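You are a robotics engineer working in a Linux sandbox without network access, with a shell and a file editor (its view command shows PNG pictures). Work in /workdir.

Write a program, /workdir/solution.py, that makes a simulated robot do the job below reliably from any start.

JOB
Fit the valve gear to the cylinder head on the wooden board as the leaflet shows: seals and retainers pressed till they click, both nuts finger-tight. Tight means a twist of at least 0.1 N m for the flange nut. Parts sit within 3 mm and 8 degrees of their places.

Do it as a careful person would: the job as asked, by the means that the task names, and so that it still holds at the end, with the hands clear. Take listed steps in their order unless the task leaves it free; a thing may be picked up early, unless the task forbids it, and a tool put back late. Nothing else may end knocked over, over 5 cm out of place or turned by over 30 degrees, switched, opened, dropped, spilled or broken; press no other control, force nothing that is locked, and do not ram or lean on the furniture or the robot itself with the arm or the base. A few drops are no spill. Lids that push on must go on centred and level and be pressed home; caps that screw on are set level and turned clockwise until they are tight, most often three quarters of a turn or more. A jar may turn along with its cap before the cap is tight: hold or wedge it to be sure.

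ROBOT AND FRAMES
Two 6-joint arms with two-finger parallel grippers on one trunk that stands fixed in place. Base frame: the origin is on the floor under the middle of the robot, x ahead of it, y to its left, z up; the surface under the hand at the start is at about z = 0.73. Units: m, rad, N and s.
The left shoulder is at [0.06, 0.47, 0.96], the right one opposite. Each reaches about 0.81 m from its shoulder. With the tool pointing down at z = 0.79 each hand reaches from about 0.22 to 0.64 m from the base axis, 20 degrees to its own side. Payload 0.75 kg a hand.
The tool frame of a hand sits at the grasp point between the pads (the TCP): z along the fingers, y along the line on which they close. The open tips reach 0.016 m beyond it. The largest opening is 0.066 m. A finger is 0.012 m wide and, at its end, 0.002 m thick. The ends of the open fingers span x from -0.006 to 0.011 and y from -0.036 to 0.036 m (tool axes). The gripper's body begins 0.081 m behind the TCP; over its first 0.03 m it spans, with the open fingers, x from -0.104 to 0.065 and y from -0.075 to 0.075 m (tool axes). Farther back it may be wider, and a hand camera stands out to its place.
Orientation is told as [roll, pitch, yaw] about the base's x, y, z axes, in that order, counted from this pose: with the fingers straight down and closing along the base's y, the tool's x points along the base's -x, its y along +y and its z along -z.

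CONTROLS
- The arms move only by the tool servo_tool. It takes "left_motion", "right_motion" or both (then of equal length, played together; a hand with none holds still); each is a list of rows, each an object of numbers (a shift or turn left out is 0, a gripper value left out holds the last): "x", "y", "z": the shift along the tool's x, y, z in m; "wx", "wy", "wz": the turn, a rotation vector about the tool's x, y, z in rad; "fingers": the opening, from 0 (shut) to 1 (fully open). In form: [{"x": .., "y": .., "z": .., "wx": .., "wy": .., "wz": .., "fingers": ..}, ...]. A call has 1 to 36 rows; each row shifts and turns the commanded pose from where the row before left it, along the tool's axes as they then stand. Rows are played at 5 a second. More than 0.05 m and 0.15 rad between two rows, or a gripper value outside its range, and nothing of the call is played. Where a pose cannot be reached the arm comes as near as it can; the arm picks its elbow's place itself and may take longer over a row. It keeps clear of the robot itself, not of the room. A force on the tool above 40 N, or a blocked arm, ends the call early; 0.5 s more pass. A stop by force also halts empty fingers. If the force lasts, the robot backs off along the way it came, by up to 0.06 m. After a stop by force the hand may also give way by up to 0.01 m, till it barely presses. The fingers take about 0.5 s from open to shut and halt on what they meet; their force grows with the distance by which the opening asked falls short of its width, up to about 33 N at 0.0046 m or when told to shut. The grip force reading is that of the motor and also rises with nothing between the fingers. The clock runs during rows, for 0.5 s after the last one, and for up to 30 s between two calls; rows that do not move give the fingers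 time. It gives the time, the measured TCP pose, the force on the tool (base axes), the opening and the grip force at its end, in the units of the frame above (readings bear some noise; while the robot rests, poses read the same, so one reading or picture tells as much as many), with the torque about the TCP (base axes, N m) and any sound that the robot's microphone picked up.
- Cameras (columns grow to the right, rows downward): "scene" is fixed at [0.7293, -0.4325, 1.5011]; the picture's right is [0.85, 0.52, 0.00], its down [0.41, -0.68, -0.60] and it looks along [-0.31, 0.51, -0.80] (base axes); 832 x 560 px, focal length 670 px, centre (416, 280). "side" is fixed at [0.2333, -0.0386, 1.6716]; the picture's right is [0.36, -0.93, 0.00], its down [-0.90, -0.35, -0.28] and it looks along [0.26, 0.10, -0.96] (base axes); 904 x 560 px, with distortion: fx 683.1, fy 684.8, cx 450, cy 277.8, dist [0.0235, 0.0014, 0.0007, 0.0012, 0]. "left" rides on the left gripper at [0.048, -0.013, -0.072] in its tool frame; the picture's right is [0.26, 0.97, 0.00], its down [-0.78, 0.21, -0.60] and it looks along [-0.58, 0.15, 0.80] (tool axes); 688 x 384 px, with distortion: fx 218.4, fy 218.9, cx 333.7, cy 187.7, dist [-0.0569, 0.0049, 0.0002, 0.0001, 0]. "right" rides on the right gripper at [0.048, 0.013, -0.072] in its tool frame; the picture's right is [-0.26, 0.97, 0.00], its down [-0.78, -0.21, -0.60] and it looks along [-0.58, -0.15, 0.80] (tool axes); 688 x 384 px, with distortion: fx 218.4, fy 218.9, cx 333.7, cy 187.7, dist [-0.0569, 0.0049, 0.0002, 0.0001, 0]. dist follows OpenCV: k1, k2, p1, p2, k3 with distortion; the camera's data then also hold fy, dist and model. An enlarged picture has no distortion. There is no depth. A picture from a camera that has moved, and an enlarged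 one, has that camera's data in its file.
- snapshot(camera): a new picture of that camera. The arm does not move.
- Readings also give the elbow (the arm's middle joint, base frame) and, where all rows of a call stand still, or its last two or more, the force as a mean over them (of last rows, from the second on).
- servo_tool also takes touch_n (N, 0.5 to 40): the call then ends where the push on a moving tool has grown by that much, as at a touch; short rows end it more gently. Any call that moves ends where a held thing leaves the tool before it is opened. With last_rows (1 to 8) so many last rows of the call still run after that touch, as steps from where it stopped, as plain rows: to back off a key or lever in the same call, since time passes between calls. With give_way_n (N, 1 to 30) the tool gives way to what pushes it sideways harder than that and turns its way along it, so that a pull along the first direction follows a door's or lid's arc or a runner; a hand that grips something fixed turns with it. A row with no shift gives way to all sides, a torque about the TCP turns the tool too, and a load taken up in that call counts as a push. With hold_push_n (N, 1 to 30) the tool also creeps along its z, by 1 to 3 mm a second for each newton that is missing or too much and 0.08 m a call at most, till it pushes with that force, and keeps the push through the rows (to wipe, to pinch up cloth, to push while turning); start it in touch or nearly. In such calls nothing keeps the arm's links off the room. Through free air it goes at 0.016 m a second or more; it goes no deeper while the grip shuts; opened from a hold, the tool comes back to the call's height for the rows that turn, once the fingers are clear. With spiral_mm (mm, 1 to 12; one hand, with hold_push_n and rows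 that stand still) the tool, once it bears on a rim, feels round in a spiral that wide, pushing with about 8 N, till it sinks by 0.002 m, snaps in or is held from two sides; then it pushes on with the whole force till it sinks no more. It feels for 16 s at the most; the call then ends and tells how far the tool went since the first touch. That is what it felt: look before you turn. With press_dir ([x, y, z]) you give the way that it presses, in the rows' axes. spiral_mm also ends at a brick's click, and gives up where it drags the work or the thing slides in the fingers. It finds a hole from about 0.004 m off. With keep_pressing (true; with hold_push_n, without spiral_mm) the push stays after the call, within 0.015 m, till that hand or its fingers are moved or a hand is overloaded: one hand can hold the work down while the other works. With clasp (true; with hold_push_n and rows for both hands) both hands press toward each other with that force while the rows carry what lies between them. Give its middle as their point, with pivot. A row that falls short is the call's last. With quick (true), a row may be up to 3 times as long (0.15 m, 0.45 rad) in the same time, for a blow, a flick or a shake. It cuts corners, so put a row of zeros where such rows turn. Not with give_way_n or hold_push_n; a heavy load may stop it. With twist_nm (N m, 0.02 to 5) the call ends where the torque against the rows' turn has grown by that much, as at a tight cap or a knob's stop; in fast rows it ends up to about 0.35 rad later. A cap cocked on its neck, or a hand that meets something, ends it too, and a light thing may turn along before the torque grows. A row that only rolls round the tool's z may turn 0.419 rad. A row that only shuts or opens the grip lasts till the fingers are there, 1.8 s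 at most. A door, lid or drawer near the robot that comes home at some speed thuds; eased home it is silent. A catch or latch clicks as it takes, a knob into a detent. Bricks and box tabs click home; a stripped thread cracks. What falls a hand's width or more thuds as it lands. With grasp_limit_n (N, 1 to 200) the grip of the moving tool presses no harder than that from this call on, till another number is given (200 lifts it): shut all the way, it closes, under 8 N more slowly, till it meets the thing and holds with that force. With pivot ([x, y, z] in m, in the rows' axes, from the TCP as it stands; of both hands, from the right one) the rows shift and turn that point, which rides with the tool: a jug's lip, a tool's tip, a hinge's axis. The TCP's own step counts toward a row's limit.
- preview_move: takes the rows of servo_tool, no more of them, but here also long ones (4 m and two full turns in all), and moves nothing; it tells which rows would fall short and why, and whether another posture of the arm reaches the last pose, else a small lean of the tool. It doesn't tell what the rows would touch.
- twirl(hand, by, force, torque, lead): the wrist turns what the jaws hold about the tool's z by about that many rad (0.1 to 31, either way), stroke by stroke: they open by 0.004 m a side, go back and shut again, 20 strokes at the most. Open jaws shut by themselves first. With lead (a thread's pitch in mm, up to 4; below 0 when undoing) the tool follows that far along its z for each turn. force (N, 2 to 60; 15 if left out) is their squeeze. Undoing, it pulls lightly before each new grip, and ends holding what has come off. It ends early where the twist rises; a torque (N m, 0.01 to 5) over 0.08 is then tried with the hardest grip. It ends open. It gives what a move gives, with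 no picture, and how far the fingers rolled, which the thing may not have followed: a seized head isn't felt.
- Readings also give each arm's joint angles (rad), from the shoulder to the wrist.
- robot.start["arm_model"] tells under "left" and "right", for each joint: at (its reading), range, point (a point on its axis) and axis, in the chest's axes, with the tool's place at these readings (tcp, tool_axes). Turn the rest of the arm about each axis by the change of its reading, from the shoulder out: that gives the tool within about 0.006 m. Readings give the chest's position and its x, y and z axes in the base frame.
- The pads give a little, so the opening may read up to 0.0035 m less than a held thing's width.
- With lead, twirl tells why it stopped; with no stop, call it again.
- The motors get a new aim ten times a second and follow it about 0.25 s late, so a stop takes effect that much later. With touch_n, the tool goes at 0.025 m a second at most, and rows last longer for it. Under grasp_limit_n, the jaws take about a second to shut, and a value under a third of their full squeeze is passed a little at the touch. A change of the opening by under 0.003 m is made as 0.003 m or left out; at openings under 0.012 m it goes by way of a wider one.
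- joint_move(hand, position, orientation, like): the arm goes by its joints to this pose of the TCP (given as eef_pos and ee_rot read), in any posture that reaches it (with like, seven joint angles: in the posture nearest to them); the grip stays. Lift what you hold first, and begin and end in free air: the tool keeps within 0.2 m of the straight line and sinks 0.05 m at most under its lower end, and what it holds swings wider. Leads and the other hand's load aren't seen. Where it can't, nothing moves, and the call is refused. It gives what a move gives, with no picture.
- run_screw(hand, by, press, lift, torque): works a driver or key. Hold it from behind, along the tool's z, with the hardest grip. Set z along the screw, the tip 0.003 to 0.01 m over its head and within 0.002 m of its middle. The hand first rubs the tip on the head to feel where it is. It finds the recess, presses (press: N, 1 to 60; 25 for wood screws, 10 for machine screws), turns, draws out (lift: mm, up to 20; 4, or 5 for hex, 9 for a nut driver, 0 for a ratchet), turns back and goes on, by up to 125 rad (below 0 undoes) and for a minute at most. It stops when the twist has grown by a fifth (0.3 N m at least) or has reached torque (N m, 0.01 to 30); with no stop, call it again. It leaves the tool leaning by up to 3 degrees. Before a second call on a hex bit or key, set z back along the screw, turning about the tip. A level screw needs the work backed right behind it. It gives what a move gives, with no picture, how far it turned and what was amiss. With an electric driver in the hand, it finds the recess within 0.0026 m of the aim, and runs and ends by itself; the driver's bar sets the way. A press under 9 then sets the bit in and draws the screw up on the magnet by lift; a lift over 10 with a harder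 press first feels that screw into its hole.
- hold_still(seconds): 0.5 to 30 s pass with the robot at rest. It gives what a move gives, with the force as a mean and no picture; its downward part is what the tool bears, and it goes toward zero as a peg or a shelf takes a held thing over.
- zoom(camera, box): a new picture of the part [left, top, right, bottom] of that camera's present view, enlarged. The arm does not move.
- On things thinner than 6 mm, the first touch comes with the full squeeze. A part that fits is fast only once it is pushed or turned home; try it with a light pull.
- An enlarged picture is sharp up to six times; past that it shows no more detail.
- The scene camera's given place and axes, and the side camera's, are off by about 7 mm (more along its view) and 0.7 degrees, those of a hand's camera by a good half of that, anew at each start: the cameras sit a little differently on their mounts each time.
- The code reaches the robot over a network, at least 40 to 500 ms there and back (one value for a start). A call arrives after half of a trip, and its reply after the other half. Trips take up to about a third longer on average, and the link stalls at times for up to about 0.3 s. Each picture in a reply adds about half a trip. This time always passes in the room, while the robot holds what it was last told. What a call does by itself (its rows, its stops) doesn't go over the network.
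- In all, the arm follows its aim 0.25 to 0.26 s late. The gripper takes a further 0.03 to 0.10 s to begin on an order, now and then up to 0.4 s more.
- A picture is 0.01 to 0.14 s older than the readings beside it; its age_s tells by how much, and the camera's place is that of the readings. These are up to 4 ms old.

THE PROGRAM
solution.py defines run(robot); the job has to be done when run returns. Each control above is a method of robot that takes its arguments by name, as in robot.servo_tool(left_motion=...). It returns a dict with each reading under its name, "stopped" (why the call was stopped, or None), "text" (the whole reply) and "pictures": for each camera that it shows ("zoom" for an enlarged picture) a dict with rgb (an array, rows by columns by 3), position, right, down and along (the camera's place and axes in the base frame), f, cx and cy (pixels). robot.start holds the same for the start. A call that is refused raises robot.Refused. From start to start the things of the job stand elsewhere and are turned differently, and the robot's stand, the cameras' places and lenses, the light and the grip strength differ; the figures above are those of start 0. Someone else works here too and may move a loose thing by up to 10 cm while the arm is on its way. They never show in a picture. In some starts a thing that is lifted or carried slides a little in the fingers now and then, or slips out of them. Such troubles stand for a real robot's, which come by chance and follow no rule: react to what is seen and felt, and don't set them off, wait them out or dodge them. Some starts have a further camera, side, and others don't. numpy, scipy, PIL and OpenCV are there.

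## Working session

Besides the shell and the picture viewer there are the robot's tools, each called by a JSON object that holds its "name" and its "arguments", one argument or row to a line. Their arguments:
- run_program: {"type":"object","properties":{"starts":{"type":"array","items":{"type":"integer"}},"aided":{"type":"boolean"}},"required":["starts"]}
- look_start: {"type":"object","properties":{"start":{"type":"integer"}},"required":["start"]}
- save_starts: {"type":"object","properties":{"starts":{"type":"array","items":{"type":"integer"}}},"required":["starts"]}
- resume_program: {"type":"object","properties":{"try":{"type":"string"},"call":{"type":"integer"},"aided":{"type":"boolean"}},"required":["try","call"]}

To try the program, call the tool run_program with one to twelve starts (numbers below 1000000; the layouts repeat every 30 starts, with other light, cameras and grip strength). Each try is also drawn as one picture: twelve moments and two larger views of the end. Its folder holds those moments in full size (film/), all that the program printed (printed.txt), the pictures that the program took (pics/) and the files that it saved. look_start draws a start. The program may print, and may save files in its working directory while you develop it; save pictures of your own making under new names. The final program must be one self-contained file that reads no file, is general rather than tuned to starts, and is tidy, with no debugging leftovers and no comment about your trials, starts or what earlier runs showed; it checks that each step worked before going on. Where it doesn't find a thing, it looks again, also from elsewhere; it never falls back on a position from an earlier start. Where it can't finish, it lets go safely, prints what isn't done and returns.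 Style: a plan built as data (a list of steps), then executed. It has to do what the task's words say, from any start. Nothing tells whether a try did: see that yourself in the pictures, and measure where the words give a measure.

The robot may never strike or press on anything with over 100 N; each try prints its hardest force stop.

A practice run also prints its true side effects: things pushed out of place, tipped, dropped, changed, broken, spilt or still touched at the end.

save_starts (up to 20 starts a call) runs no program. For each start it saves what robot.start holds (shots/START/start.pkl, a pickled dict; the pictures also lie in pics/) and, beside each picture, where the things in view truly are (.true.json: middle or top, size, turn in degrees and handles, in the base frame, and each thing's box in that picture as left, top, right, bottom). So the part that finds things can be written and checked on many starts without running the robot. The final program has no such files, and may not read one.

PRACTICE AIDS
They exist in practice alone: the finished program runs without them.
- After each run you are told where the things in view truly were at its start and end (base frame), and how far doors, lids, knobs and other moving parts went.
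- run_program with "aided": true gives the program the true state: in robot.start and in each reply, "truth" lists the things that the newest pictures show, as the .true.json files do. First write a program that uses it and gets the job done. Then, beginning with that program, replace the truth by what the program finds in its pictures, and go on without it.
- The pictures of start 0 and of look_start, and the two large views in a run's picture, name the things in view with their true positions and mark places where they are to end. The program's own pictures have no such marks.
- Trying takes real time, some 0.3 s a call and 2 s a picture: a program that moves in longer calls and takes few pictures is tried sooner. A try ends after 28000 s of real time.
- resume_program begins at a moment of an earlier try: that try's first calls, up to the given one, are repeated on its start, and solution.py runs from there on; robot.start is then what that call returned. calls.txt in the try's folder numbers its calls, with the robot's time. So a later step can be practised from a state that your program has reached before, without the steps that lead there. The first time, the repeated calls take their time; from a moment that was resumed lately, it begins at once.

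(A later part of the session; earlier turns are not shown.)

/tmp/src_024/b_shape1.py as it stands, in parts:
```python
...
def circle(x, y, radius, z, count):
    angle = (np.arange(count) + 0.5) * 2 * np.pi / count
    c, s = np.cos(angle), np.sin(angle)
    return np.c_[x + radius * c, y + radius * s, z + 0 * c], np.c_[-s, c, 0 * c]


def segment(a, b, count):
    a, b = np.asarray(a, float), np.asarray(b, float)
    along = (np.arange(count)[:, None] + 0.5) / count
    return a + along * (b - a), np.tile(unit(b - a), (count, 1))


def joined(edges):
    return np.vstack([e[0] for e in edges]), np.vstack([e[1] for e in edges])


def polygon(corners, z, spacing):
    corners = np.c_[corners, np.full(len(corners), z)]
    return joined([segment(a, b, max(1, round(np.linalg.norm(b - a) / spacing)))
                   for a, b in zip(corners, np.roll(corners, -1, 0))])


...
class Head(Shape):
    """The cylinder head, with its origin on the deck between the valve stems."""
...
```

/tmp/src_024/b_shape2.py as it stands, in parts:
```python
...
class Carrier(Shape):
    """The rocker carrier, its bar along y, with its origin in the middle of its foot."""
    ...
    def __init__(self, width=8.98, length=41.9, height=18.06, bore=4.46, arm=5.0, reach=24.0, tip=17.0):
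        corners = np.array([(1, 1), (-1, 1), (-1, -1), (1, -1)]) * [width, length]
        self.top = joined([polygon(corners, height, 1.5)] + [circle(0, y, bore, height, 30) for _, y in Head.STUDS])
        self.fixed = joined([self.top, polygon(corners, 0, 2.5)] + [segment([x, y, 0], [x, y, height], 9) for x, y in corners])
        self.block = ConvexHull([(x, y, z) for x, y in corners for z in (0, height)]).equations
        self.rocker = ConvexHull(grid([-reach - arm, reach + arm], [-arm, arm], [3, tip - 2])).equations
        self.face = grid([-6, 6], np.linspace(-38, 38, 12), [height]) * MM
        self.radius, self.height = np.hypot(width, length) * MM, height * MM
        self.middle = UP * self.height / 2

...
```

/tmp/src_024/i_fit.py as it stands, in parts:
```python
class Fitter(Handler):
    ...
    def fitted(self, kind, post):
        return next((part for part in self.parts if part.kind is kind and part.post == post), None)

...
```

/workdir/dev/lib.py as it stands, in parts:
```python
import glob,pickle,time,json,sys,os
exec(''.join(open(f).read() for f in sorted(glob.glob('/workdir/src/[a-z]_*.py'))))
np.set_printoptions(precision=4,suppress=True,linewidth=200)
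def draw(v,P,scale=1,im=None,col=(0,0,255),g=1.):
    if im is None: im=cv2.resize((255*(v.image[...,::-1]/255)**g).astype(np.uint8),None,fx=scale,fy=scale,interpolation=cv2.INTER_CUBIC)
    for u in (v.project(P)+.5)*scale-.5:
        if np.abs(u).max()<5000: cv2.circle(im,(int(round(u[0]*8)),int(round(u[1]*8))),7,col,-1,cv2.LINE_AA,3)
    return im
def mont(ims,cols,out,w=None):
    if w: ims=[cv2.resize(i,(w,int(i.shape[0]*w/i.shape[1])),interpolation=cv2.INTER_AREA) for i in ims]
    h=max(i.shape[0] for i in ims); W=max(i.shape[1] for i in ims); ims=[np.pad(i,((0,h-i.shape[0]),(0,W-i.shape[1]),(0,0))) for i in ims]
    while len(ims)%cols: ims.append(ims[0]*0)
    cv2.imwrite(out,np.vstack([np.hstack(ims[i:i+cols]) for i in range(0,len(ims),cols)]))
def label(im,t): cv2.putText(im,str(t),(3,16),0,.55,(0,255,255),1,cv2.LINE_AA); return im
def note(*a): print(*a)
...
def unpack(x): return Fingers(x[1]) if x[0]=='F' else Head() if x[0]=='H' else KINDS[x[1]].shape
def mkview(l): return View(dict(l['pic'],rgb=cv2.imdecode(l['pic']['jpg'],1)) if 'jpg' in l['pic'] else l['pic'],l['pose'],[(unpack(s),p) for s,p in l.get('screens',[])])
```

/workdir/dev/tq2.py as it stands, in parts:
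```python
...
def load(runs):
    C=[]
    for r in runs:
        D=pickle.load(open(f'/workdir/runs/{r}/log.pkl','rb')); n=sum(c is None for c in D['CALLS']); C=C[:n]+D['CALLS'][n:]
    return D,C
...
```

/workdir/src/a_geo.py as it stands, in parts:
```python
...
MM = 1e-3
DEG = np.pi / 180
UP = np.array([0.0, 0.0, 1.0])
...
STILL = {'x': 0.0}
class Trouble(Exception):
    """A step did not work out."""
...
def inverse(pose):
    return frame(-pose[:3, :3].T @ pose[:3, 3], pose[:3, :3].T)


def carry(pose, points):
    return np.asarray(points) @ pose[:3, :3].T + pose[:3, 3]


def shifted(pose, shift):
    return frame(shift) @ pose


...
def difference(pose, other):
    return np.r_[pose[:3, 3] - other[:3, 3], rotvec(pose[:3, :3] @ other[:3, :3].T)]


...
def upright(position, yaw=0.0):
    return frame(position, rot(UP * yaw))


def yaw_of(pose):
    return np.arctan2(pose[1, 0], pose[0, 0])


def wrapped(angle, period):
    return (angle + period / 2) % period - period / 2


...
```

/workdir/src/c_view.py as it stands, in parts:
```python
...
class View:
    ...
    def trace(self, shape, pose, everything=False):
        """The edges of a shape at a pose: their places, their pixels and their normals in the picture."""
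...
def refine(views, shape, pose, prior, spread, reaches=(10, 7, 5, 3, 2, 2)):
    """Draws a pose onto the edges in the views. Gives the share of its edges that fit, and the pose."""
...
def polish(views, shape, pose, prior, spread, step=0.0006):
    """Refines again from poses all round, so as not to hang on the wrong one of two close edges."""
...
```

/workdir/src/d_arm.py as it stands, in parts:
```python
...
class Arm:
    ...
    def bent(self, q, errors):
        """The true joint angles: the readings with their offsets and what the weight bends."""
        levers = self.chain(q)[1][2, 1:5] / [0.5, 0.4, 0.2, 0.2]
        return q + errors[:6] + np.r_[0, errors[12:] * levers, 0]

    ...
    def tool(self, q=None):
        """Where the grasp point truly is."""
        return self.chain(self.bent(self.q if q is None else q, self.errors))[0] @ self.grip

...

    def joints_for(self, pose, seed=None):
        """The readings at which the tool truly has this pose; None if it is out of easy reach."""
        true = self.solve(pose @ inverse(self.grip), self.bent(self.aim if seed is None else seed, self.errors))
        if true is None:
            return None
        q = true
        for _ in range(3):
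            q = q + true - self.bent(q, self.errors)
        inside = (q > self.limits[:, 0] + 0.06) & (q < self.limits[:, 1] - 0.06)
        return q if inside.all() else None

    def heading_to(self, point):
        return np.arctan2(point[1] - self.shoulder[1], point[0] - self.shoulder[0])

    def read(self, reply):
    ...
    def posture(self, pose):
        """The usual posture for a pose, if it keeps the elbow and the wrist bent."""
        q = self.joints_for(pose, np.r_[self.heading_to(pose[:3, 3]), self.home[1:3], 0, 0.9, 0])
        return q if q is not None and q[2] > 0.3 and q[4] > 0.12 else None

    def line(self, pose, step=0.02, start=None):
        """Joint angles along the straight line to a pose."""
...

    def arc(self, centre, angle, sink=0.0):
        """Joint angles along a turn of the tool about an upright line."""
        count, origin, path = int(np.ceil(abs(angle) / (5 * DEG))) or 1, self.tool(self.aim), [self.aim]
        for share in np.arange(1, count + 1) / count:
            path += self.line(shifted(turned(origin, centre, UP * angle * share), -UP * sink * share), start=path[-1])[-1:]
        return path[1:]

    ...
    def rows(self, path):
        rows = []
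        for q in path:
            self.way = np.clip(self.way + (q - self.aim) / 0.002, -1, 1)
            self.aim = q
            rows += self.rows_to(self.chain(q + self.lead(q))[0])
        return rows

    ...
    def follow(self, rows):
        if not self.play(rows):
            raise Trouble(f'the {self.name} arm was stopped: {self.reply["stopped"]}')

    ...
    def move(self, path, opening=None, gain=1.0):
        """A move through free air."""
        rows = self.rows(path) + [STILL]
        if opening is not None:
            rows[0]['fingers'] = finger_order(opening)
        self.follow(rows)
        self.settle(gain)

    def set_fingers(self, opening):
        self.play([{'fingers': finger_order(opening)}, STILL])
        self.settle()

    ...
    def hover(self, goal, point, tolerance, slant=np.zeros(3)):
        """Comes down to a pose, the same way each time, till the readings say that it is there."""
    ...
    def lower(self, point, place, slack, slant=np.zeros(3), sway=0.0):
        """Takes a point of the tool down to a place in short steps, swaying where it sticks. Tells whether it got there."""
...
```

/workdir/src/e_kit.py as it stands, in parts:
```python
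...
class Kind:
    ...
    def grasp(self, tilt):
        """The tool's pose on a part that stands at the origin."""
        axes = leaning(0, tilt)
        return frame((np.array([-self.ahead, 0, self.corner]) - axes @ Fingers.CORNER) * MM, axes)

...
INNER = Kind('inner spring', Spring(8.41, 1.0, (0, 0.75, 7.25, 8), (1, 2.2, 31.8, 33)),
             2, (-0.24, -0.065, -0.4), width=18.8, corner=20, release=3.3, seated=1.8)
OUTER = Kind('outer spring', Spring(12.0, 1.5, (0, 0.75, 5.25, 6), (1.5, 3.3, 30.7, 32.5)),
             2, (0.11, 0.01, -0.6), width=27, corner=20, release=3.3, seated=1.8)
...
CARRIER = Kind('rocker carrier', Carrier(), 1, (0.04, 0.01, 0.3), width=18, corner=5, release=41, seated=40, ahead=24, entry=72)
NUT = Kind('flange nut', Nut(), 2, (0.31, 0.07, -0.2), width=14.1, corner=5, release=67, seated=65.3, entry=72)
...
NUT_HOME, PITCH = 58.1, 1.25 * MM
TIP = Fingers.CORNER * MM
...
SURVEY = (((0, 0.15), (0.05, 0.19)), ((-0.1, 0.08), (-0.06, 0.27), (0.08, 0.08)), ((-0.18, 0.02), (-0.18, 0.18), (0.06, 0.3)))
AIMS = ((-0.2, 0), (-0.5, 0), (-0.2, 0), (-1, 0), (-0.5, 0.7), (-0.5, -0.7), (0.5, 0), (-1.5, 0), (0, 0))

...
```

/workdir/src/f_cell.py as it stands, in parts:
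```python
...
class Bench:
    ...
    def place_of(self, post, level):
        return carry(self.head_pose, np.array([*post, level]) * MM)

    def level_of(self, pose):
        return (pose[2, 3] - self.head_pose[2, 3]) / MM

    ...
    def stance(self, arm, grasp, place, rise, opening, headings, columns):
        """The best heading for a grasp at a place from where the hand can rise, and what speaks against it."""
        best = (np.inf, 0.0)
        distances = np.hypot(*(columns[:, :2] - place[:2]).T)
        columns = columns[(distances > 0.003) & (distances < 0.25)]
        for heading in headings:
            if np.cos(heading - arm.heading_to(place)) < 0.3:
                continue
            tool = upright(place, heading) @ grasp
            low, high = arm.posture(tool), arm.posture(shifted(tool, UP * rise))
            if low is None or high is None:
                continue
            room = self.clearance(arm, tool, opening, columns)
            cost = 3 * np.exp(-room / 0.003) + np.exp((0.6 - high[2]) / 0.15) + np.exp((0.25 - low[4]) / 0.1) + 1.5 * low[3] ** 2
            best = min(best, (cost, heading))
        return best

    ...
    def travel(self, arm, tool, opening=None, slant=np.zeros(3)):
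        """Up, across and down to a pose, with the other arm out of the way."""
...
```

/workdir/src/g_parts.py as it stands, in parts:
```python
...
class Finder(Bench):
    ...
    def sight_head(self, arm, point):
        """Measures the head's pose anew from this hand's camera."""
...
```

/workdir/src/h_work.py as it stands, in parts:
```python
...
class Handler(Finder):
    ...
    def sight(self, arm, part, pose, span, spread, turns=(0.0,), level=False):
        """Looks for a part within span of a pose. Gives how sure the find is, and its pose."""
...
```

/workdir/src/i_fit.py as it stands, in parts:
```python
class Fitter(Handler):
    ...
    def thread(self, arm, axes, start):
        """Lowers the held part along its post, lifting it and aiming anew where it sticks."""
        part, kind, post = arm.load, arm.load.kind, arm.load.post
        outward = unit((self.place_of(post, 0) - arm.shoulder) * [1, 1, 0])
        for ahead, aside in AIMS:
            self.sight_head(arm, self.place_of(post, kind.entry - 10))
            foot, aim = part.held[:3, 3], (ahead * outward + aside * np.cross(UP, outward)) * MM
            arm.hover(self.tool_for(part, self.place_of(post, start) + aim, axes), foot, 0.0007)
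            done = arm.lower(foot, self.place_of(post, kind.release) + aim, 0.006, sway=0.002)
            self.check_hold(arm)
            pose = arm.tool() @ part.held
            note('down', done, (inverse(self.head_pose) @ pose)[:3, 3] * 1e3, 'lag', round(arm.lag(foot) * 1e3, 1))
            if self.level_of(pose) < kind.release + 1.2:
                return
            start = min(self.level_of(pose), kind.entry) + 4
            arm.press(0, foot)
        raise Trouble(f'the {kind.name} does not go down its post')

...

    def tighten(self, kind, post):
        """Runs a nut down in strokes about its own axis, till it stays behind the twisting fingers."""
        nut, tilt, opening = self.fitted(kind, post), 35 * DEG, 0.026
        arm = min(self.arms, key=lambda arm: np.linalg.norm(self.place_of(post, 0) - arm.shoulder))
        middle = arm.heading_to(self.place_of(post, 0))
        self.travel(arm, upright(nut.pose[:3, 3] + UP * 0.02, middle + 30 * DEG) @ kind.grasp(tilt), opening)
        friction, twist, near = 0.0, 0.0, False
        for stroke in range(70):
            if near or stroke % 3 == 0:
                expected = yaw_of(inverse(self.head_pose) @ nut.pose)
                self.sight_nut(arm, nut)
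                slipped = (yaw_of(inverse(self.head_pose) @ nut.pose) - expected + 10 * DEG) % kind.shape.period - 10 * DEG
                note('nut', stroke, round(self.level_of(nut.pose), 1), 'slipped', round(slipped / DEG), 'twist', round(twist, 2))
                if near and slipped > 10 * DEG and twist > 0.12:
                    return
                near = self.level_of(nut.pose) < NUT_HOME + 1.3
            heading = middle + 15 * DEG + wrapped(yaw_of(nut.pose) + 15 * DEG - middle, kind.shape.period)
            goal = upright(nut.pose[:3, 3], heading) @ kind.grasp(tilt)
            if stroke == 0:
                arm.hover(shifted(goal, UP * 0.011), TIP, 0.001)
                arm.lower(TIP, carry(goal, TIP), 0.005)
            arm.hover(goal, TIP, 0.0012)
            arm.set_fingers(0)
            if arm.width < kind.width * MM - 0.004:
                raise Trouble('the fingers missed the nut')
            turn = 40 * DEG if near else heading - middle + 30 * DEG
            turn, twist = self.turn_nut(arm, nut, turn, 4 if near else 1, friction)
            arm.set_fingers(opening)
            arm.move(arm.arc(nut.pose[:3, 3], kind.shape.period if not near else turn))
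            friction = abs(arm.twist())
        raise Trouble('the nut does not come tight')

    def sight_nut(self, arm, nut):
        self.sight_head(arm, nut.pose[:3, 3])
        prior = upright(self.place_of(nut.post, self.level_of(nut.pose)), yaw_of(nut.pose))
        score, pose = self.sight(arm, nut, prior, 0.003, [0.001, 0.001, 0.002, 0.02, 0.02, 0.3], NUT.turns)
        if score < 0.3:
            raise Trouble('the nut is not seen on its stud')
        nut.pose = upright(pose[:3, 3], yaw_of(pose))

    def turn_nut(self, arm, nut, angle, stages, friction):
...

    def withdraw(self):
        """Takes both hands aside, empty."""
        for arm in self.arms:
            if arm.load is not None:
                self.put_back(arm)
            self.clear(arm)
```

View /workdir/v/a.png

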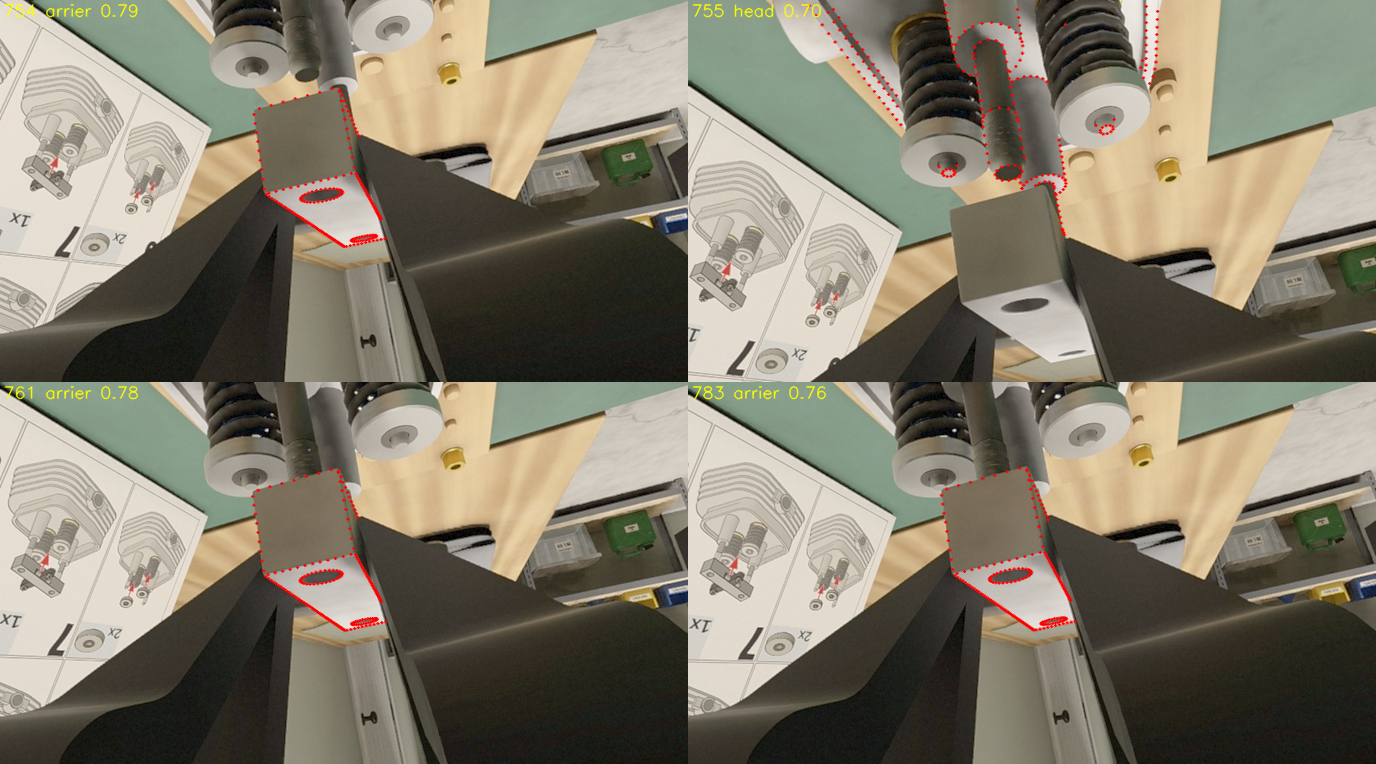

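```bash
cd /workdir/dev && cat > t34.py <<'E'
from lib import *
ims=[]
for run,calls in (('025_start13',(761,763,835)),('025_start4',(598,))):
  D=pickle.load(open(f'/workdir/runs/{run}/log.pkl','rb'))
  for l in D['LOG']:
    if l['call'] in calls:
        v=mkview(l); P=v.trace(unpack(l['shape']),l['fit'])[0]; im=draw(v,P,2,g=.6); ims.append(label(im[:520,300:1100].copy(),l['call']))
mont(ims,2,'/workdir/v/a.png')
E
python3 t34.py; awk '$1>=754 && $1<=850' ../runs/025_start13/notes.txt | grep -E " hold | hover" | cut -c1-100 | head -40
```

```text
 754 hold 0.79 0.0174 [-9.1 -0.2 35.2] [-0.5 -0.2  0.6  4.5 -0.6 -2.5]
 755   hover [ 0.3 -3.9  8.3]
 756   hover [-0.5  0.3  0.2]
 761 hold 0.78 0.0174 [-9.5 -0.4 35.6] [-0.4 -0.2  0.3  5.5 -6.7 -6.8]
 763   hover [ 1.   0.2 -3.9]
 764   hover [-1.5 -0.1 -3.3]
 765   hover [1.4 0.1 0.5]
 766   hover [0.6 0.4 1.4]
 772 hold 0.77 0.0174 [-9.6 -0.5 35.5] [-0.1 -0.1 -0.   3.7 -2.3 -2.5]
 774   hover [ 0.8 -0.5 -3.8]
 775   hover [-1.  -0.8 -0.9]
 776   hover [-0.7 -0.1 -2. ]
 777   hover [1.6 0.3 2.9]
 778   hover [0.2 0.2 0.4]
 783 hold 0.76 0.0174 [-9.8 -0.5 35.7] [-0.2 -0.1  0.2  2.4 -1.6 -1.9]
 785   hover [ 1.4  0.3 -4. ]
 786   hover [-0.1  0.3  0.6]
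 792 hold 0.75 0.0174 [-9.9 -0.6 35.8] [-0.1 -0.1  0.1  2.8 -1.9 -2.5]
 794   hover [ 1.5 -0.9 -3.9]
 795   hover [-2.1 -0.4 -3.5]
 796   hover [ 2.5 -0.2  4. ]
 797   hover [-0.4 -0.2 -1.6]
 801 hold 0.69 0.0174 [-10.4  -0.9  36.3] [-0.5 -0.3  0.5 10.5 -1.6 -7.7]
 803   hover [-0.6  1.  -3.8]
 804   hover [0.4 0.6 1.4]
 810 hold 0.64 0.0174 [-11.2  -1.3  37.2] [ -0.8  -0.4   0.9  12.8  -2.2 -12.2]
 812   hover [ 1.2 -0.3 -3.8]
 813   hover [ 0.5 -0.3  0.1]
 818 hold 0.6 0.0174 [-11.8  -1.6  37.8] [-0.6 -0.3  0.6  9.5 -5.  -9.6]
 820   hover [ 2.2  1.5 -3.9]
 821   hover [-0.   0.5  0.5]
 826 hold 0.56 0.0174 [-12.6  -1.9  38.6] [-0.7 -0.3  0.8  7.2 -2.7 -7.6]
 828   hover [-1.  -0.5 -3.8]
 829   hover [-0.6  0.2 -0.3]
 835 hold 0.54 0.0174 [-13.6  -2.4  39.5] [ -1.   -0.5   1.   16.   -6.2 -13.2]
 840 hold 0.51 0.0174 [-14.3  -2.8  40.4] [-0.8 -0.3  0.9  8.7 -1.5 -9.6]
 840   hover [ 0.6 -2.8 12.1]
 841   hover [-1.   3.5  1.8]
 842   hover [ 0.7 -0.3  2. ]
 843   hover [-1.5 -0.4 -0.9]
```

View /workdir/v/a.png

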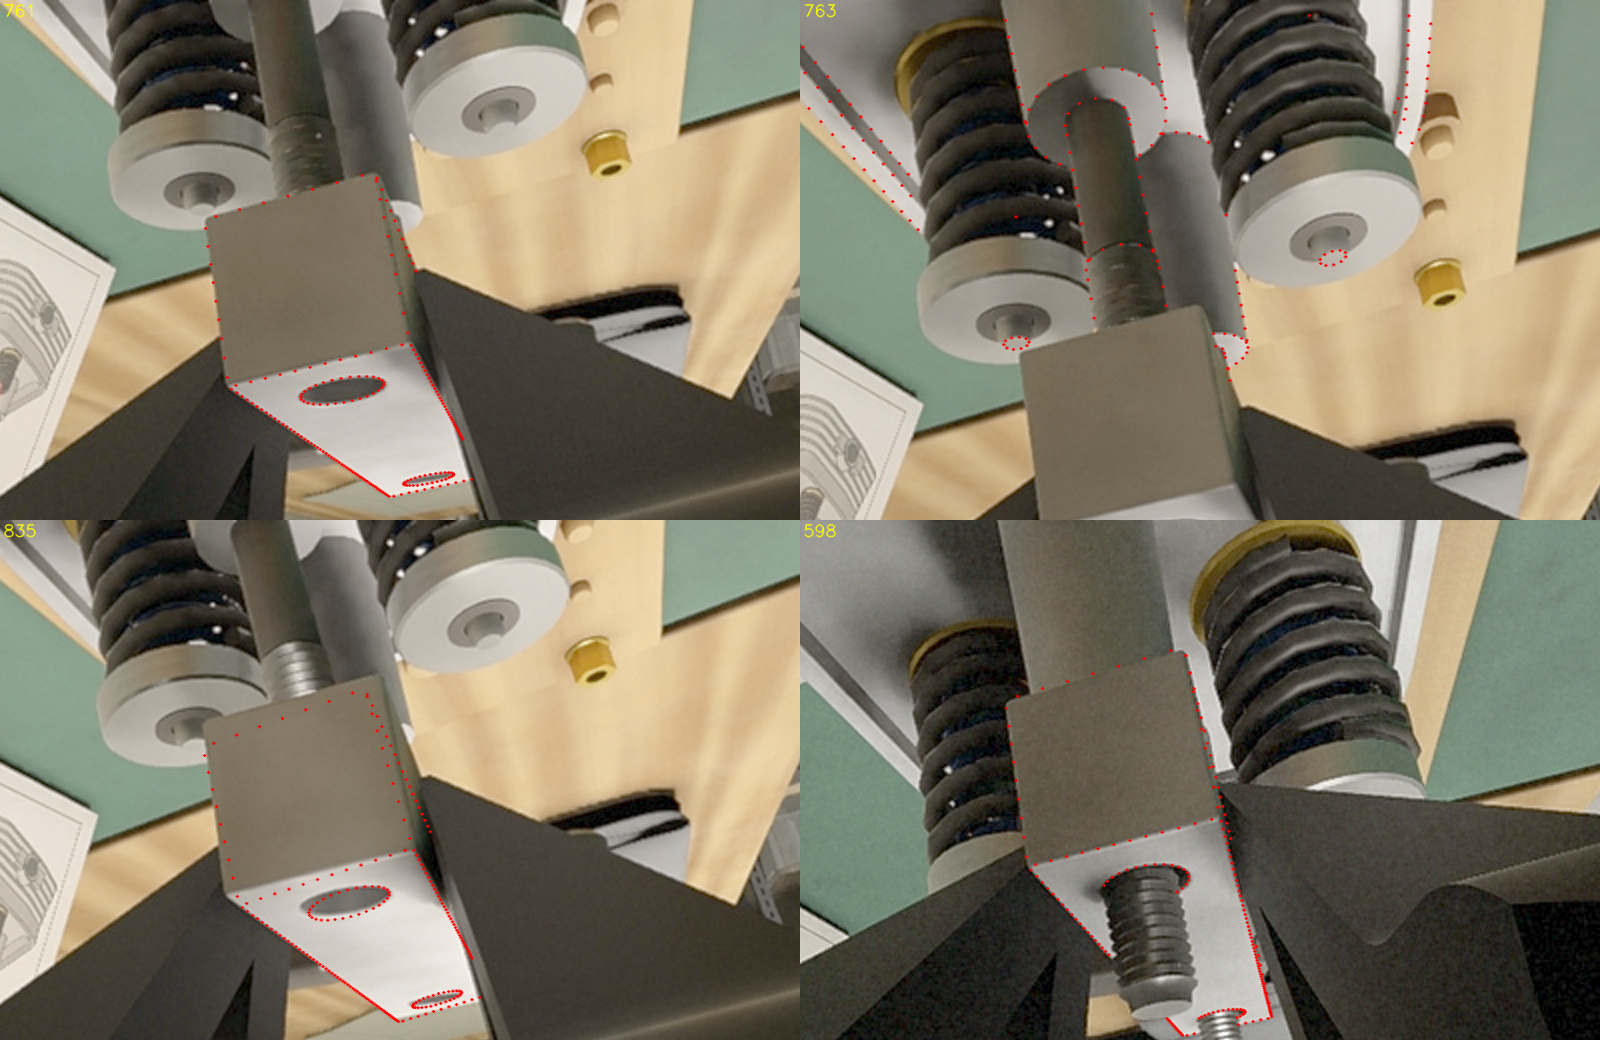

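```bash
cd /workdir/dev && cat > t35.py <<'E'
from lib import *
np.set_printoptions(precision=1,suppress=True)
def model(w=8.98,L=41.9,h=18.06,bore=4.46,long=5.0,short=.75,nv=20):
    C=Carrier(w,L,h,bore); cs=np.array([(1, 1), (-1, 1), (-1, -1), (1, -1)]) * [w,L]
    e=[circle(0,y,bore,h,30) for _,y in Head.STUDS]+[segment([x,y,0],[x,y,h],nv) for x,y in cs]
    for z in (0,h):
        for a,b in zip(cs,np.roll(cs,-1,0)): d=np.linalg.norm(b-a); e.append(segment([*a,z],[*b,z],round(d/(long if d>30 else short))))
    C.fixed=joined(e); return C
Ms=[CARRIER.shape,model()]
for r in sorted(glob.glob('/workdir/runs/025_start*')):
    D=pickle.load(open(r+'/log.pkl','rb')); H=None
    holds=[int(n.split()[0]) for n in D['NOTES'] if n.split()[1]=='hold']
    ls=[l for l in D['LOG'] if l['tag']=='rocker carrier' and l['call'] in holds]
    for l in (ls[1:5]+ls[-3:-2] if r.endswith('13') else ls[1:2]+ls[-1:]):
        v=mkview(l); out=[]
        for M in Ms:
            p=l['fit']; tr=[]
            for k in range(6):
                s,p=refine([v],M,p,p,[.001]*3+[.05]*3,(7,5,3,2,2)); s,p=polish([v],M,p,p,[.001]*3+[.05]*3)
                if k in(0,5): d=difference(p,l['fit'])[:3]*1e3; tr.append('%.2f %s'%(s,d))
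            out.append(' '.join(tr))
        print(r[-7:],l['call'],' | '.join(out))
D=pickle.load(open('/workdir/runs/025_start13/log.pkl','rb'))
np.set_printoptions(precision=2)
for c in D['CALLS'][840:850]:
    if c[0]=='servo_tool': print(np.array(c[2]['right_joint angles']),np.array(c[2]['right_eef_pos'])*1e3)
print(np.array(D['start']['arm_model']['right']['range']).T, D['start']['chest position'])
E
python3 t35.py
```

```text
start10 669 0.74 [ 0.   0.1 -0. ] 0.74 [ 0.   0.1 -0. ] | 0.70 [ 0.1  0.5 -0.1] 0.70 [ 0.1  0.5 -0.1]
start10 685 0.75 [-0.  -0.2  0. ] 0.75 [-0.  -0.2  0. ] | 0.67 [-0.  -0.3  0.1] 0.67 [-0.  -0.3  0.1]
start11 571 0.81 [-0.  0. -0.] 0.81 [-0.  0. -0.] | 0.79 [ 0.3  0.9 -0.3] 0.79 [ 0.3  0.9 -0.3]
start11 590 0.79 [-0.  -0.1  0. ] 0.79 [-0.  -0.1  0. ] | 0.75 [ 0.1  0.3 -0.1] 0.75 [ 0.1  0.4 -0.1]
start13 751 0.77 [ 0.   0.1 -0. ] 0.77 [ 0.   0.1 -0. ] | 0.73 [ 0.1  0.8 -0.1] 0.72 [ 0.1  1.1 -0.2]
start13 754 0.79 [-0.1 -0.3  0.1] 0.79 [-0.1 -0.3  0.1] | 0.76 [ 0.1  0.5 -0.2] 0.76 [ 0.1  0.6 -0.2]
start13 761 0.79 [-0.3 -0.7  0.2] 0.79 [-0.3 -0.8  0.2] | 0.77 [-0.2 -0.1  0. ] 0.77 [-0.2 -0.1  0. ]
start13 772 0.79 [-0.4 -0.8  0.2] 0.79 [-0.4 -0.9  0.2] | 0.78 [-0.2 -0.2  0.1] 0.78 [-0.2 -0.2  0.1]
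start13 840 0.51 [-0.  -0.3  0. ] 0.52 [-0.3 -1.2  0.2] | 0.50 [-0.9 -0.2 -0.3] 0.52 [-1.3 -2.   0.2]
_start4 579 0.78 [-0.  -0.1  0. ] 0.78 [-0.  -0.1  0. ] | 0.73 [ 0.2  0.5 -0.1] 0.74 [ 0.3  0.6 -0.2]
_start4 598 0.76 [-0.  -0.2  0.1] 0.76 [-0.  -0.2  0.1] | 0.70 [ 0.  -0.8  0.3] 0.70 [ 0.  -0.8  0.3]
_start6 577 0.77 [ 0.   0.1 -0. ] 0.77 [ 0.   0.1 -0. ] | 0.74 [ 0.1  0.7 -0.2] 0.74 [ 0.1  0.8 -0.2]
_start6 594 0.75 [-0. -0.  0.] 0.75 [-0. -0.  0.] | 0.71 [ 0.1  0.5 -0.1] 0.71 [ 0.2  0.5 -0.1]
_start7 584 0.79 [-0. -0.  0.] 0.79 [-0. -0.  0.] | 0.78 [ 0.2  0.8 -0.2] 0.77 [ 0.2  0.8 -0.3]
_start7 604 0.76 [-0.2 -0.4  0.1] 0.76 [-0.2 -0.4  0.1] | 0.71 [ 0.   0.1 -0. ] 0.71 [ 0.   0.1 -0. ]
_start8 595 0.77 [-0. -0.  0.] 0.77 [-0. -0.  0.] | 0.72 [-0.  -0.1  0. ] 0.71 [-0.  -0.2  0.1]
_start8 614 0.78 [-0.  -0.2  0.1] 0.78 [-0.1 -0.2  0.1] | 0.70 [ 0.1  0.3 -0.1] 0.70 [ 0.1  0.4 -0.2]
_start9 628 0.78 [-0.  -0.1  0. ] 0.78 [-0.  -0.1  0. ] | 0.77 [ 0.2  0.7 -0.2] 0.77 [ 0.2  0.8 -0.2]
_start9 651 0.72 [-0.1 -0.5  0.1] 0.72 [-0.1 -0.5  0.1] | 0.71 [ 0.1  0.2 -0.1] 0.72 [ 0.1  0.2 -0.1]
[ 0.26  1.13  0.    0.79  0.7   1.3  -1.57] [ 591.4 -203.2  778.6]
[ 0.25  1.13  0.    0.78  0.7   1.3  -1.58] [ 593.  -207.   778.9]
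[ 0.25  1.13  0.    0.8   0.7   1.29 -1.58] [ 590.7 -207.   776.2]
[ 0.25  1.14  0.    0.77  0.7   1.3  -1.57] [ 593.5 -206.   776.1]
[ 0.25  1.13  0.    0.78  0.7   1.3  -1.57] [ 592.8 -206.1  777.9]
[ 0.25  1.14  0.    0.78  0.7   1.3  -1.57] [ 592.8 -206.3  775.6]
[ 0.25  1.14  0.    0.78  0.7   1.29 -1.58] [ 593.4 -206.4  774.6]
[ 0.25  1.14  0.    0.78  0.7   1.29 -1.58] [ 593.8 -206.5  772. ]
[ 0.25  1.15  0.    0.78  0.7   1.29 -1.59] [ 593.2 -206.4  769.5]
[ 0.25  1.15  0.    0.78  0.7   1.28 -1.59] [ 593.3 -206.4  767.5]
[[-3.05 -1.82  0.    0.03 -3.05 -1.83 -3.05]
 [ 3.05  1.22  0.    3.11  3.05  2.2   3.05]] [-0.0001, 0.0002, 0.9601]
```

```bash
cd /workdir && for k in 4 6 7 8 9 10 11 13; do echo "== $k: pressed $(grep pressed runs/025_start$k/notes.txt | awk '{printf "%s/%s ",$3,$NF}' | tr -d ']') | blocked $(grep 'down False' runs/025_start$k/notes.txt | sed 's/.*\[//; s/\].*//' | awk '{printf "%d ",$3}') | onpost $(grep 'on post' runs/025_start$k/notes.txt | awk '{printf "%s ",$4}' | sed 's/0\././g') | minhead $(grep ' head ' runs/025_start$k/notes.txt | grep -v TROUB| grep -v MARK | awk '{print $3}' | sort -n | head -3 | tr '\n' ' ') minsee $(grep ' see ' runs/025_start$k/notes.txt | awk '$4==0||$4==8{print $3}' | sort -n | head -3 | tr '\n' ' ') cal $(grep ' cal ' runs/025_start$k/notes.txt | wc -l) $(grep ' cal ' runs/025_start$k/notes.txt | tail -1 | awk '{print $5}')"; grep -E " nut [0-9]|turn|MARK 1[56]" runs/025_start$k/notes.txt | grep -B2 MARK | grep -v -e MARK -e '^--' | cut -c6-60 | paste - - ; done
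```

```text
== 4: pressed 8/9.51 12/11.26 20/18.78 16/16.19  | blocked 16 22  | onpost .0 .63 .66 .63 .57 .58 .53 .48 .56 .64 .72 .75 .71 .77  | minhead 0.49 0.5 0.52  minsee 0.57 0.59 0.59  cal 17 2.3
turn 29 [ 9. 23. 24.] 0.0144 [ 0.  -1.   0.3]	nut 39 58.1 slipped 15 twist 0.24
turn 40 [-15.   5.  26.  24.] 0.014 [ 1.2  0.4 -0.1]	nut 39 58.6 slipped 11 twist 0.26
== 6: pressed 24/19.88 24/22.33 16/15.75 28/26.09  | blocked 35  | onpost .63 .63 .57 .55 .58 .51 .49 .47 .64 .67 .73 .71 .73 .8  | minhead 0.34 0.49 0.52  minsee 0.56 0.56 0.58  cal 17 2.0
turn 29 [ 8. 24. 28.] 0.0141 [ 0.3 -0.6  0.2]	nut 39 58.1 slipped 14 twist 0.28
turn 40 [ 4. 23.  6.  3.] 0.0148 [-0.5 -0.7  0.8]	nut 29 58.3 slipped 40 twist 0.23
== 7: pressed 24/19.49 16/16.98 20/20.27 16/16.41  | blocked 21  | onpost .38 .69 .68 .61 .58 .52 .57 .44 .64 .7 .76 .75 .74  | minhead 0.54 0.56 0.56  minsee 0.52 0.54 0.55  cal 17 2.5
turn 30 [ 9. 20. 21.] 0.0147 [ 0.2 -0.7  0.1]	nut 39 58.1 slipped 18 twist 0.21
turn 39 [ 1. 15. 32. 33.] 0.0146 [ 1.1  0.8 -0.1]	nut 39 58.3 slipped 16 twist 0.33
== 8: pressed 24/21.88 16/15.36 20/20.7 20/20.21  | blocked 15 35 36  | onpost .0 .66 .68 .61 .6 .62 .48 .58 .46 .6 .68 .72 .72 .76  | minhead 0.59 0.59 0.59  minsee 0.54 0.57 0.58  cal 18 2.4
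turn 30 [11. 22. 19.] 0.0146 [ 0.5 -1.   0.1]	nut 39 57.9 slipped 18 twist 0.22
turn 19 [25. 24.] 0.0143 [0.8 0.5 0. ]	nut 39 58.3 slipped 14 twist 0.25
== 9: pressed 16/17.75 16/15.91 20/20.28 20/18.65  | blocked 22 15 16 22 21 37 34 72  | onpost .54 .65 .59 .61 .48 .46 .49 .51 .62 .66 .77 .7 .77  | minhead 0.57 0.58 0.59  minsee 0.49 0.52 0.53  cal 17 4.4
turn 29 [ 2. 27. 27.] 0.0142 [ 0.2 -0.   0.3]	nut 39 58.2 slipped 12 twist 0.27
turn 19 [41. 20.] 0.0149 [0.8 0.2 0.2]	nut 40 58.0 slipped 19 twist 0.41
== 10: pressed 20/17.27 16/16.68 28/25.55 20/18.66  | blocked 16 22 35 35 35 36 35 35  | onpost .0 .62 .6 .59 .26 .72 .58 .42 .34 .44 .32 .3 .23 .2 .19 .21 .42 .62 .63 .71 .71 .71  | minhead 0.53 0.55 0.55  minsee 0.5 0.51 0.53  cal 17 2.5
turn 29 [12. 38. 33.] 0.0144 [ 0.7 -1.9 -0. ]	nut 39 58.1 slipped 16 twist 0.38
turn 20 [45. 17.] 0.0148 [ 0.4 -0.1  0.1]	nut 40 58.3 slipped 19 twist 0.45
== 11: pressed 12/11.66 12/10.51 16/18.77 20/22.17  | blocked 4 35 35  | onpost .57 .66 .67 .61 .64 .49 .52 .47 .65 .69 .77 .73 .77  | minhead 0.5 0.57 0.59  minsee 0.58 0.6 0.6  cal 17 1.9
turn 30 [ 8. 19. 17.] 0.0148 [-0.2 -0.7  0.1]	nut 39 58.2 slipped 20 twist 0.19
turn 19 [33. 20.] 0.0148 [ 0.1 -0.3  0.2]	nut 39 58.2 slipped 19 twist 0.33
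== 13: pressed 16/15.14 16/16.76 20/16.79 24/20.22  | blocked 34 39 39 38 36 35 36 35 35 36 36 35 36 35 71 71 72 71 71 71 71 71 70  | onpost .67 .0 .63 .58 .6 .57 .56 .54 .51 .67 .6  | minhead 0.4 0.41 0.41  minsee 0.55 0.58 0.59  cal 17 2.0
```

```bash
cd /workdir && python3 - <<'E'
def sub(f,a,b,n=1):
    s=open('/workdir/src/'+f).read(); assert s.count(a)>=1,(f,a); open('/workdir/src/'+f,'w').write(s.replace(a,b) if n==0 else s.replace(a,b,n))
sub('b_shape2.py','''        self.top = joined([polygon(corners, height, 1.5)] + [circle(0, y, bore, height, 30) for _, y in Head.STUDS])
        self.fixed = joined([self.top, polygon(corners, 0, 2.5)] + [segment([x, y, 0], [x, y, height], 9) for x, y in corners])
''','''        bores = [circle(0, y, bore, height, 30) for _, y in Head.STUDS]
        self.top = joined([polygon(corners, height, 1.5)] + bores)
        sides = [segment([*a, z], [*b, z], 20) for a, b in zip(corners, np.roll(corners, -1, 0)) for z in (0, height)]
        self.fixed = joined(bores + sides + [segment([x, y, 0], [x, y, height], 20) for x, y in corners])
''')
sub('d_arm.py','def joints_for(self, pose, seed=None):','def joints_for(self, pose, seed, margin=0.02):')
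sub('d_arm.py','self.bent(self.aim if seed is None else seed, self.errors)','self.bent(seed, self.errors)')
sub('d_arm.py','''(q > self.limits[:, 0] + 0.06) & (q < self.limits[:, 1] - 0.06)''','''(q > self.limits[:, 0] + margin) & (q < self.limits[:, 1] - margin)''')
sub('d_arm.py','self.home[1:3], 0, 0.9, 0])','self.home[1:3], 0, 0.9, 0], 0.06)')
sub('d_arm.py','''    def arc(self, centre, angle, sink=0.0):
        """Joint angles along a turn of the tool about an upright line."""''','''    def arc(self, centre, angle, shift=np.zeros(3)):
        """Joint angles along a turn of the tool about an upright line that shifts meanwhile."""''')
sub('d_arm.py','-UP * sink * share','shift * share')
sub('f_cell.py','''            cost = 3 * np.exp(-room / 0.003) + np.exp((0.6 - high[2]) / 0.15) + np.exp((0.25 - low[4]) / 0.1) + 1.5 * low[3] ** 2
            best = min(best, (cost, heading))''','''            strains = (0.6 - high[2]) / 0.15, (0.25 - low[4]) / 0.1, (low[1] + 0.08 - arm.limits[1, 1]) / 0.03
            best = min(best, (3 * np.exp(-room / 0.003) + np.exp(strains).sum() + 1.5 * low[3] ** 2, heading))''')
sub('e_kit.py','AIMS = ((-0.2, 0), (-0.5, 0), (-0.2, 0), (-1, 0), (-0.5, 0.7), (-0.5, -0.7), (0.5, 0), (-1.5, 0), (0, 0))',
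'''AIMS = ((-0.2, 0), (-0.5, 0), (0.4, 0), (-1.1, 0), (-0.3, 0.9), (-0.3, -0.9), (1.1, 0), (-0.2, 0), (-1.8, 0),
        (0.7, 1.5), (0.7, -1.5), (-1.1, 1.5), (-1.1, -1.5), (1.8, 0))''')
sub('i_fit.py','''        for ahead, aside in AIMS:
            self.sight_head(arm, self.place_of(post, kind.entry - 10))
            foot, aim = part.held[:3, 3], (ahead * outward + aside * np.cross(UP, outward)) * MM
''','''        off_centre = np.zeros(3)
        if kind is OUTER:
            off_centre[:2] = 0.7 * (carry(self.fitted(INNER, post).pose, INNER.shape.middle) - self.place_of(post, 0))[:2]
        for ahead, aside in AIMS:
            self.sight_head(arm, self.place_of(post, kind.entry - 10))
            foot, aim = part.held[:3, 3], off_centre + (ahead * outward + aside * np.cross(UP, outward)) * MM
''')
s=open('/workdir/src/i_fit.py').read()
a=s.index('    def tighten('); b=s.index('    def withdraw(')
s=s[:a]+'''    def tighten(self, kind, post):
        """Runs a nut down in strokes about its own axis, till it stays behind the twisting fingers."""
        nut, tilt, opening, anchor = self.fitted(kind, post), 35 * DEG, 0.026, self.place_of(post, 0)
        arm = min(self.arms, key=lambda arm: np.linalg.norm(anchor - arm.shoulder))
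        middle = arm.heading_to(anchor)
        self.travel(arm, upright(nut.pose[:3, 3] + UP * 0.02, middle + 30 * DEG) @ kind.grasp(tilt), opening)
        friction, twist, near = 0.0, 0.0, False
        for stroke in range(70):
            self.sight_head(arm, nut.pose[:3, 3])
            if near or stroke % 3 == 0:
                slip = self.sight_nut(arm, nut)
                note('nut', stroke, round(self.level_of(nut.pose), 1), 'slipped', round(slip / DEG), 'twist', round(twist, 2))
                if near and slip > 10 * DEG and twist > 0.12:
                    return
                near = self.level_of(nut.pose) < NUT_HOME + 1.3
            heading = middle + 15 * DEG + wrapped(yaw_of(nut.pose) + 15 * DEG - middle, kind.shape.period)
            goal = upright(nut.pose[:3, 3], heading) @ kind.grasp(tilt)
            if stroke == 0:
                arm.hover(shifted(goal, UP * 0.011), TIP, 0.001)
                arm.lower(TIP, carry(goal, TIP), 0.005)
            arm.hover(goal, TIP, 0.0012)
            arm.set_fingers(0)
            if arm.width < kind.width * MM - 0.004:
                raise Trouble('the fingers missed the nut')
            # The loose head follows the hand, so each stroke steers it back to where it stood.
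            pull = np.r_[np.clip(0.6 * (anchor - self.place_of(post, 0))[:2], -0.003, 0.003), -0.002]
            turn = 40 * DEG if near else heading - middle + 30 * DEG
            turn, twist = self.turn_nut(arm, nut, turn, pull, 4 if near else 1, friction)
            arm.set_fingers(opening)
            arm.move(arm.arc(nut.pose[:3, 3], turn if near else kind.shape.period))
            friction = abs(arm.twist())
        raise Trouble('the nut does not come tight')

    def sight_nut(self, arm, nut):
        """Measures a nut on its stud anew. Gives how far it has turned less than was thought."""
        prior = upright(self.place_of(nut.post, self.level_of(nut.pose)), yaw_of(nut.pose))
        score, pose = self.sight(arm, nut, prior, 0.003, [0.001, 0.001, 0.002, 0.02, 0.02, 0.3], NUT.turns)
        if score < 0.3:
            raise Trouble('the nut is not seen on its stud')
        nut.pose = upright(pose[:3, 3], yaw_of(pose))
        return (yaw_of(pose) - yaw_of(prior) + 10 * DEG) % NUT.shape.period - 10 * DEG

    def turn_nut(self, arm, nut, angle, shift, stages, friction):
        """Turns the gripped nut clockwise, stopping once it has resisted twice. Gives the turn and the highest twist."""
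        centre, start, twists = nut.pose[:3, 3], arm.tool(), []
        while len(twists) < stages and sum(twist > 0.15 for twist in twists) < 2:
            arm.follow(arm.rows(arm.arc(centre + shift * len(twists) / stages, -angle / stages, shift / stages)) + [STILL])
            twists.append(arm.twist() - friction)
        turn = -difference(arm.tool(), start)[5]
        note('turn', round(turn / DEG), np.array(twists) * 100, arm.width, (arm.tool() @ inverse(start) @ nut.pose - nut.pose)[:3, 3] * 1e3, 'pull', shift * 1e3)
        nut.pose = upright(centre - UP * PITCH * turn / (2 * np.pi), yaw_of(nut.pose) - turn)
        return turn, max(twists)

'''+s[b:]
open('/workdir/src/i_fit.py','w').write(s)
E
python3 dev/rs.py 025_start13 13 e18; python3 - <<'E'
import pickle
D=pickle.load(open('/workdir/runs/025_start13/log.pkl','rb')); print(D['start'].keys())
E
grep -n "true.json" -r dev/t1.py | head -2; ls shots | head -3; python3 -c "
import json,glob
f=glob.glob('/workdir/shots/*/pics/*scene.true.json')[0]; print(open(f).read()[:900])"
```

```text
13 fit rocker carrier 1 of 1 call 700
dict_keys(['stopped', 'text', 't', 'left_eef_pos', 'left_ee_rot', 'left_contact_force', 'left_ft_torque', 'left_grip_width', 'left_grip_force', 'left_joint angles', 'left_elbow', 'right_eef_pos', 'right_ee_rot', 'right_contact_force', 'right_ft_torque', 'right_grip_width', 'right_grip_force', 'right_joint angles', 'right_elbow', 'chest position', 'chest axes', 'pictures', 'arm_model'])
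0
1
10
{"time_s": 0.0, "things": [{"name": "spring seat", "centre": [0.479, 0.127, 0.752], "size": [0.028, 0.026, 0.005], "yaw": -90.0, "tilt": 0, "foot_top_z": [0.75, 0.755], "box": [390, 396, 412, 417]}, {"name": "inner valve spring", "centre": [0.536, 0.127, 0.759], "size": [0.019, 0.018, 0.034], "yaw": -90.0, "tilt": 0, "foot_top_z": [0.742, 0.776], "box": [351, 372, 368, 397]}, {"name": "outer valve spring", "centre": [0.536, 0.18, 0.759], "size": [0.027, 0.026, 0.034], "yaw": -90.0, "tilt": 0, "foot_top_z": [0.742, 0.776], "box": [325, 405, 350, 435]}, {"name": "spring seat", "centre": [0.479, -0.097, 0.752], "size": [0.028, 0.026, 0.005], "yaw": -90.0, "tilt": 0, "foot_top_z": [0.75, 0.755], "box": [465, 265, 485, 282]}, {"name": "inner valve spring", "centre": [0.536, -0.097, 0.759], "size": [0.019, 0.018, 0.034], "yaw": -90.0, "tilt": 0, "foot_top_z": [0.742, 0.776], "box": [431, 244, 
```

{"name": "resume_program", "arguments": {
  "try": "025_start13",
  "call": 700,
  "aided": true
}}

```text
start 13: the program ran to its end; ended at 2281 s after 643 calls; force stops 0; side effects: none; picture: runs/026_start13/film.png
truly, at the start (base frame, m): spring seat middle [0.479, 0.127, 0.752], turned -90.0 degrees; inner valve spring middle [0.536, 0.127, 0.759], turned -90.0 degrees; outer valve spring middle [0.536, 0.18, 0.759], turned -90.0 degrees; spring seat middle [0.479, -0.097, 0.752], turned -90.0 degrees; inner valve spring middle [0.536, -0.097, 0.759], turned -90.0 degrees; outer valve spring middle [0.536, -0.15, 0.759], turned -90.0 degrees; rocker carrier middle [0.595, -0.168, 0.751], turned -90.0 degrees; stem seal middle [0.479, 0.175, 0.748], turned -90.0 degrees; spring retainer middle [0.597, 0.123, 0.748], turned -90.0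 degrees; flange nut middle [0.479, 0.22, 0.748], turned -90.0 degrees; stem seal middle [0.479, -0.145, 0.748], turned -90.0 degrees; spring retainer middle [0.597, -0.093, 0.748], turned -90.0 degrees; flange nut middle [0.479, -0.19, 0.748], turned -90.0 degrees; lapped cylinder head middle [0.54, 0.016, 0.806], turned -90.0 degrees; parts board middle [0.539, 0.015, 0.742], turned -90.0 degrees; float bowl middle [0.482, -0.27, 0.752], turned -90.0 degrees
truly, at the end (base frame, m): spring seat middle [0.513, 0.007, 0.8], turned -68.0 degrees; inner valve spring middle [0.513, 0.007, 0.817], turned -73.0 degrees; outer valve spring middle [0.512, 0.008, 0.817], turned -83.0 degrees; spring seat middle [0.561, 0.001, 0.8], turned -14.0 degrees; inner valve spring middle [0.561, 0.001, 0.817], turned -85.0 degrees; outer valve spring middle [0.559, 0.002, 0.817], turned -154.0 degrees; rocker carrier middle [0.538, 0.003, 0.847], turned -96.0 degrees; stem seal middle [0.514, 0.007, 0.814], turned -146.0 degrees; spring retainer middle [0.514, 0.007, 0.835], turned -67.0 degrees; flange nut middle [0.479, 0.222, 0.748], turned -90.0 degrees; stem seal middle [0.561, 0.001, 0.814], turned -31.0 degrees; spring retainer middle [0.561, 0.001, 0.835], turned -109.0 degrees; flange nut middle [0.534, -0.028, 0.862], turned -114.0 degrees; jet baffle middle [0.467, -0.34, 0.735], turned -90.0 degrees; float bowl middle [0.482, -0.27, 0.752], turned -90.0 degrees; bowl nut middle [0.527, -0.335, 0.737], turned -90.0 degrees
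fit rocker carrier 1 of 1: the right arm was stopped: stopped in row 6 (right hand): the held thing left the tool; the commanded pose is now the measured one
fit flange nut 2 of 2: the head is not where it was
fit flange nut 2 of 2: the cylinder head was not found
fit flange nut 2 of 2: the cylinder head was not found
fit flange nut 2 of 2: the cylinder head was not found
fit flange nut 2 of 2: the cylinder head was not found
fit flange nut 2 of 2: the cylinder head was not found
GAVE UP
```

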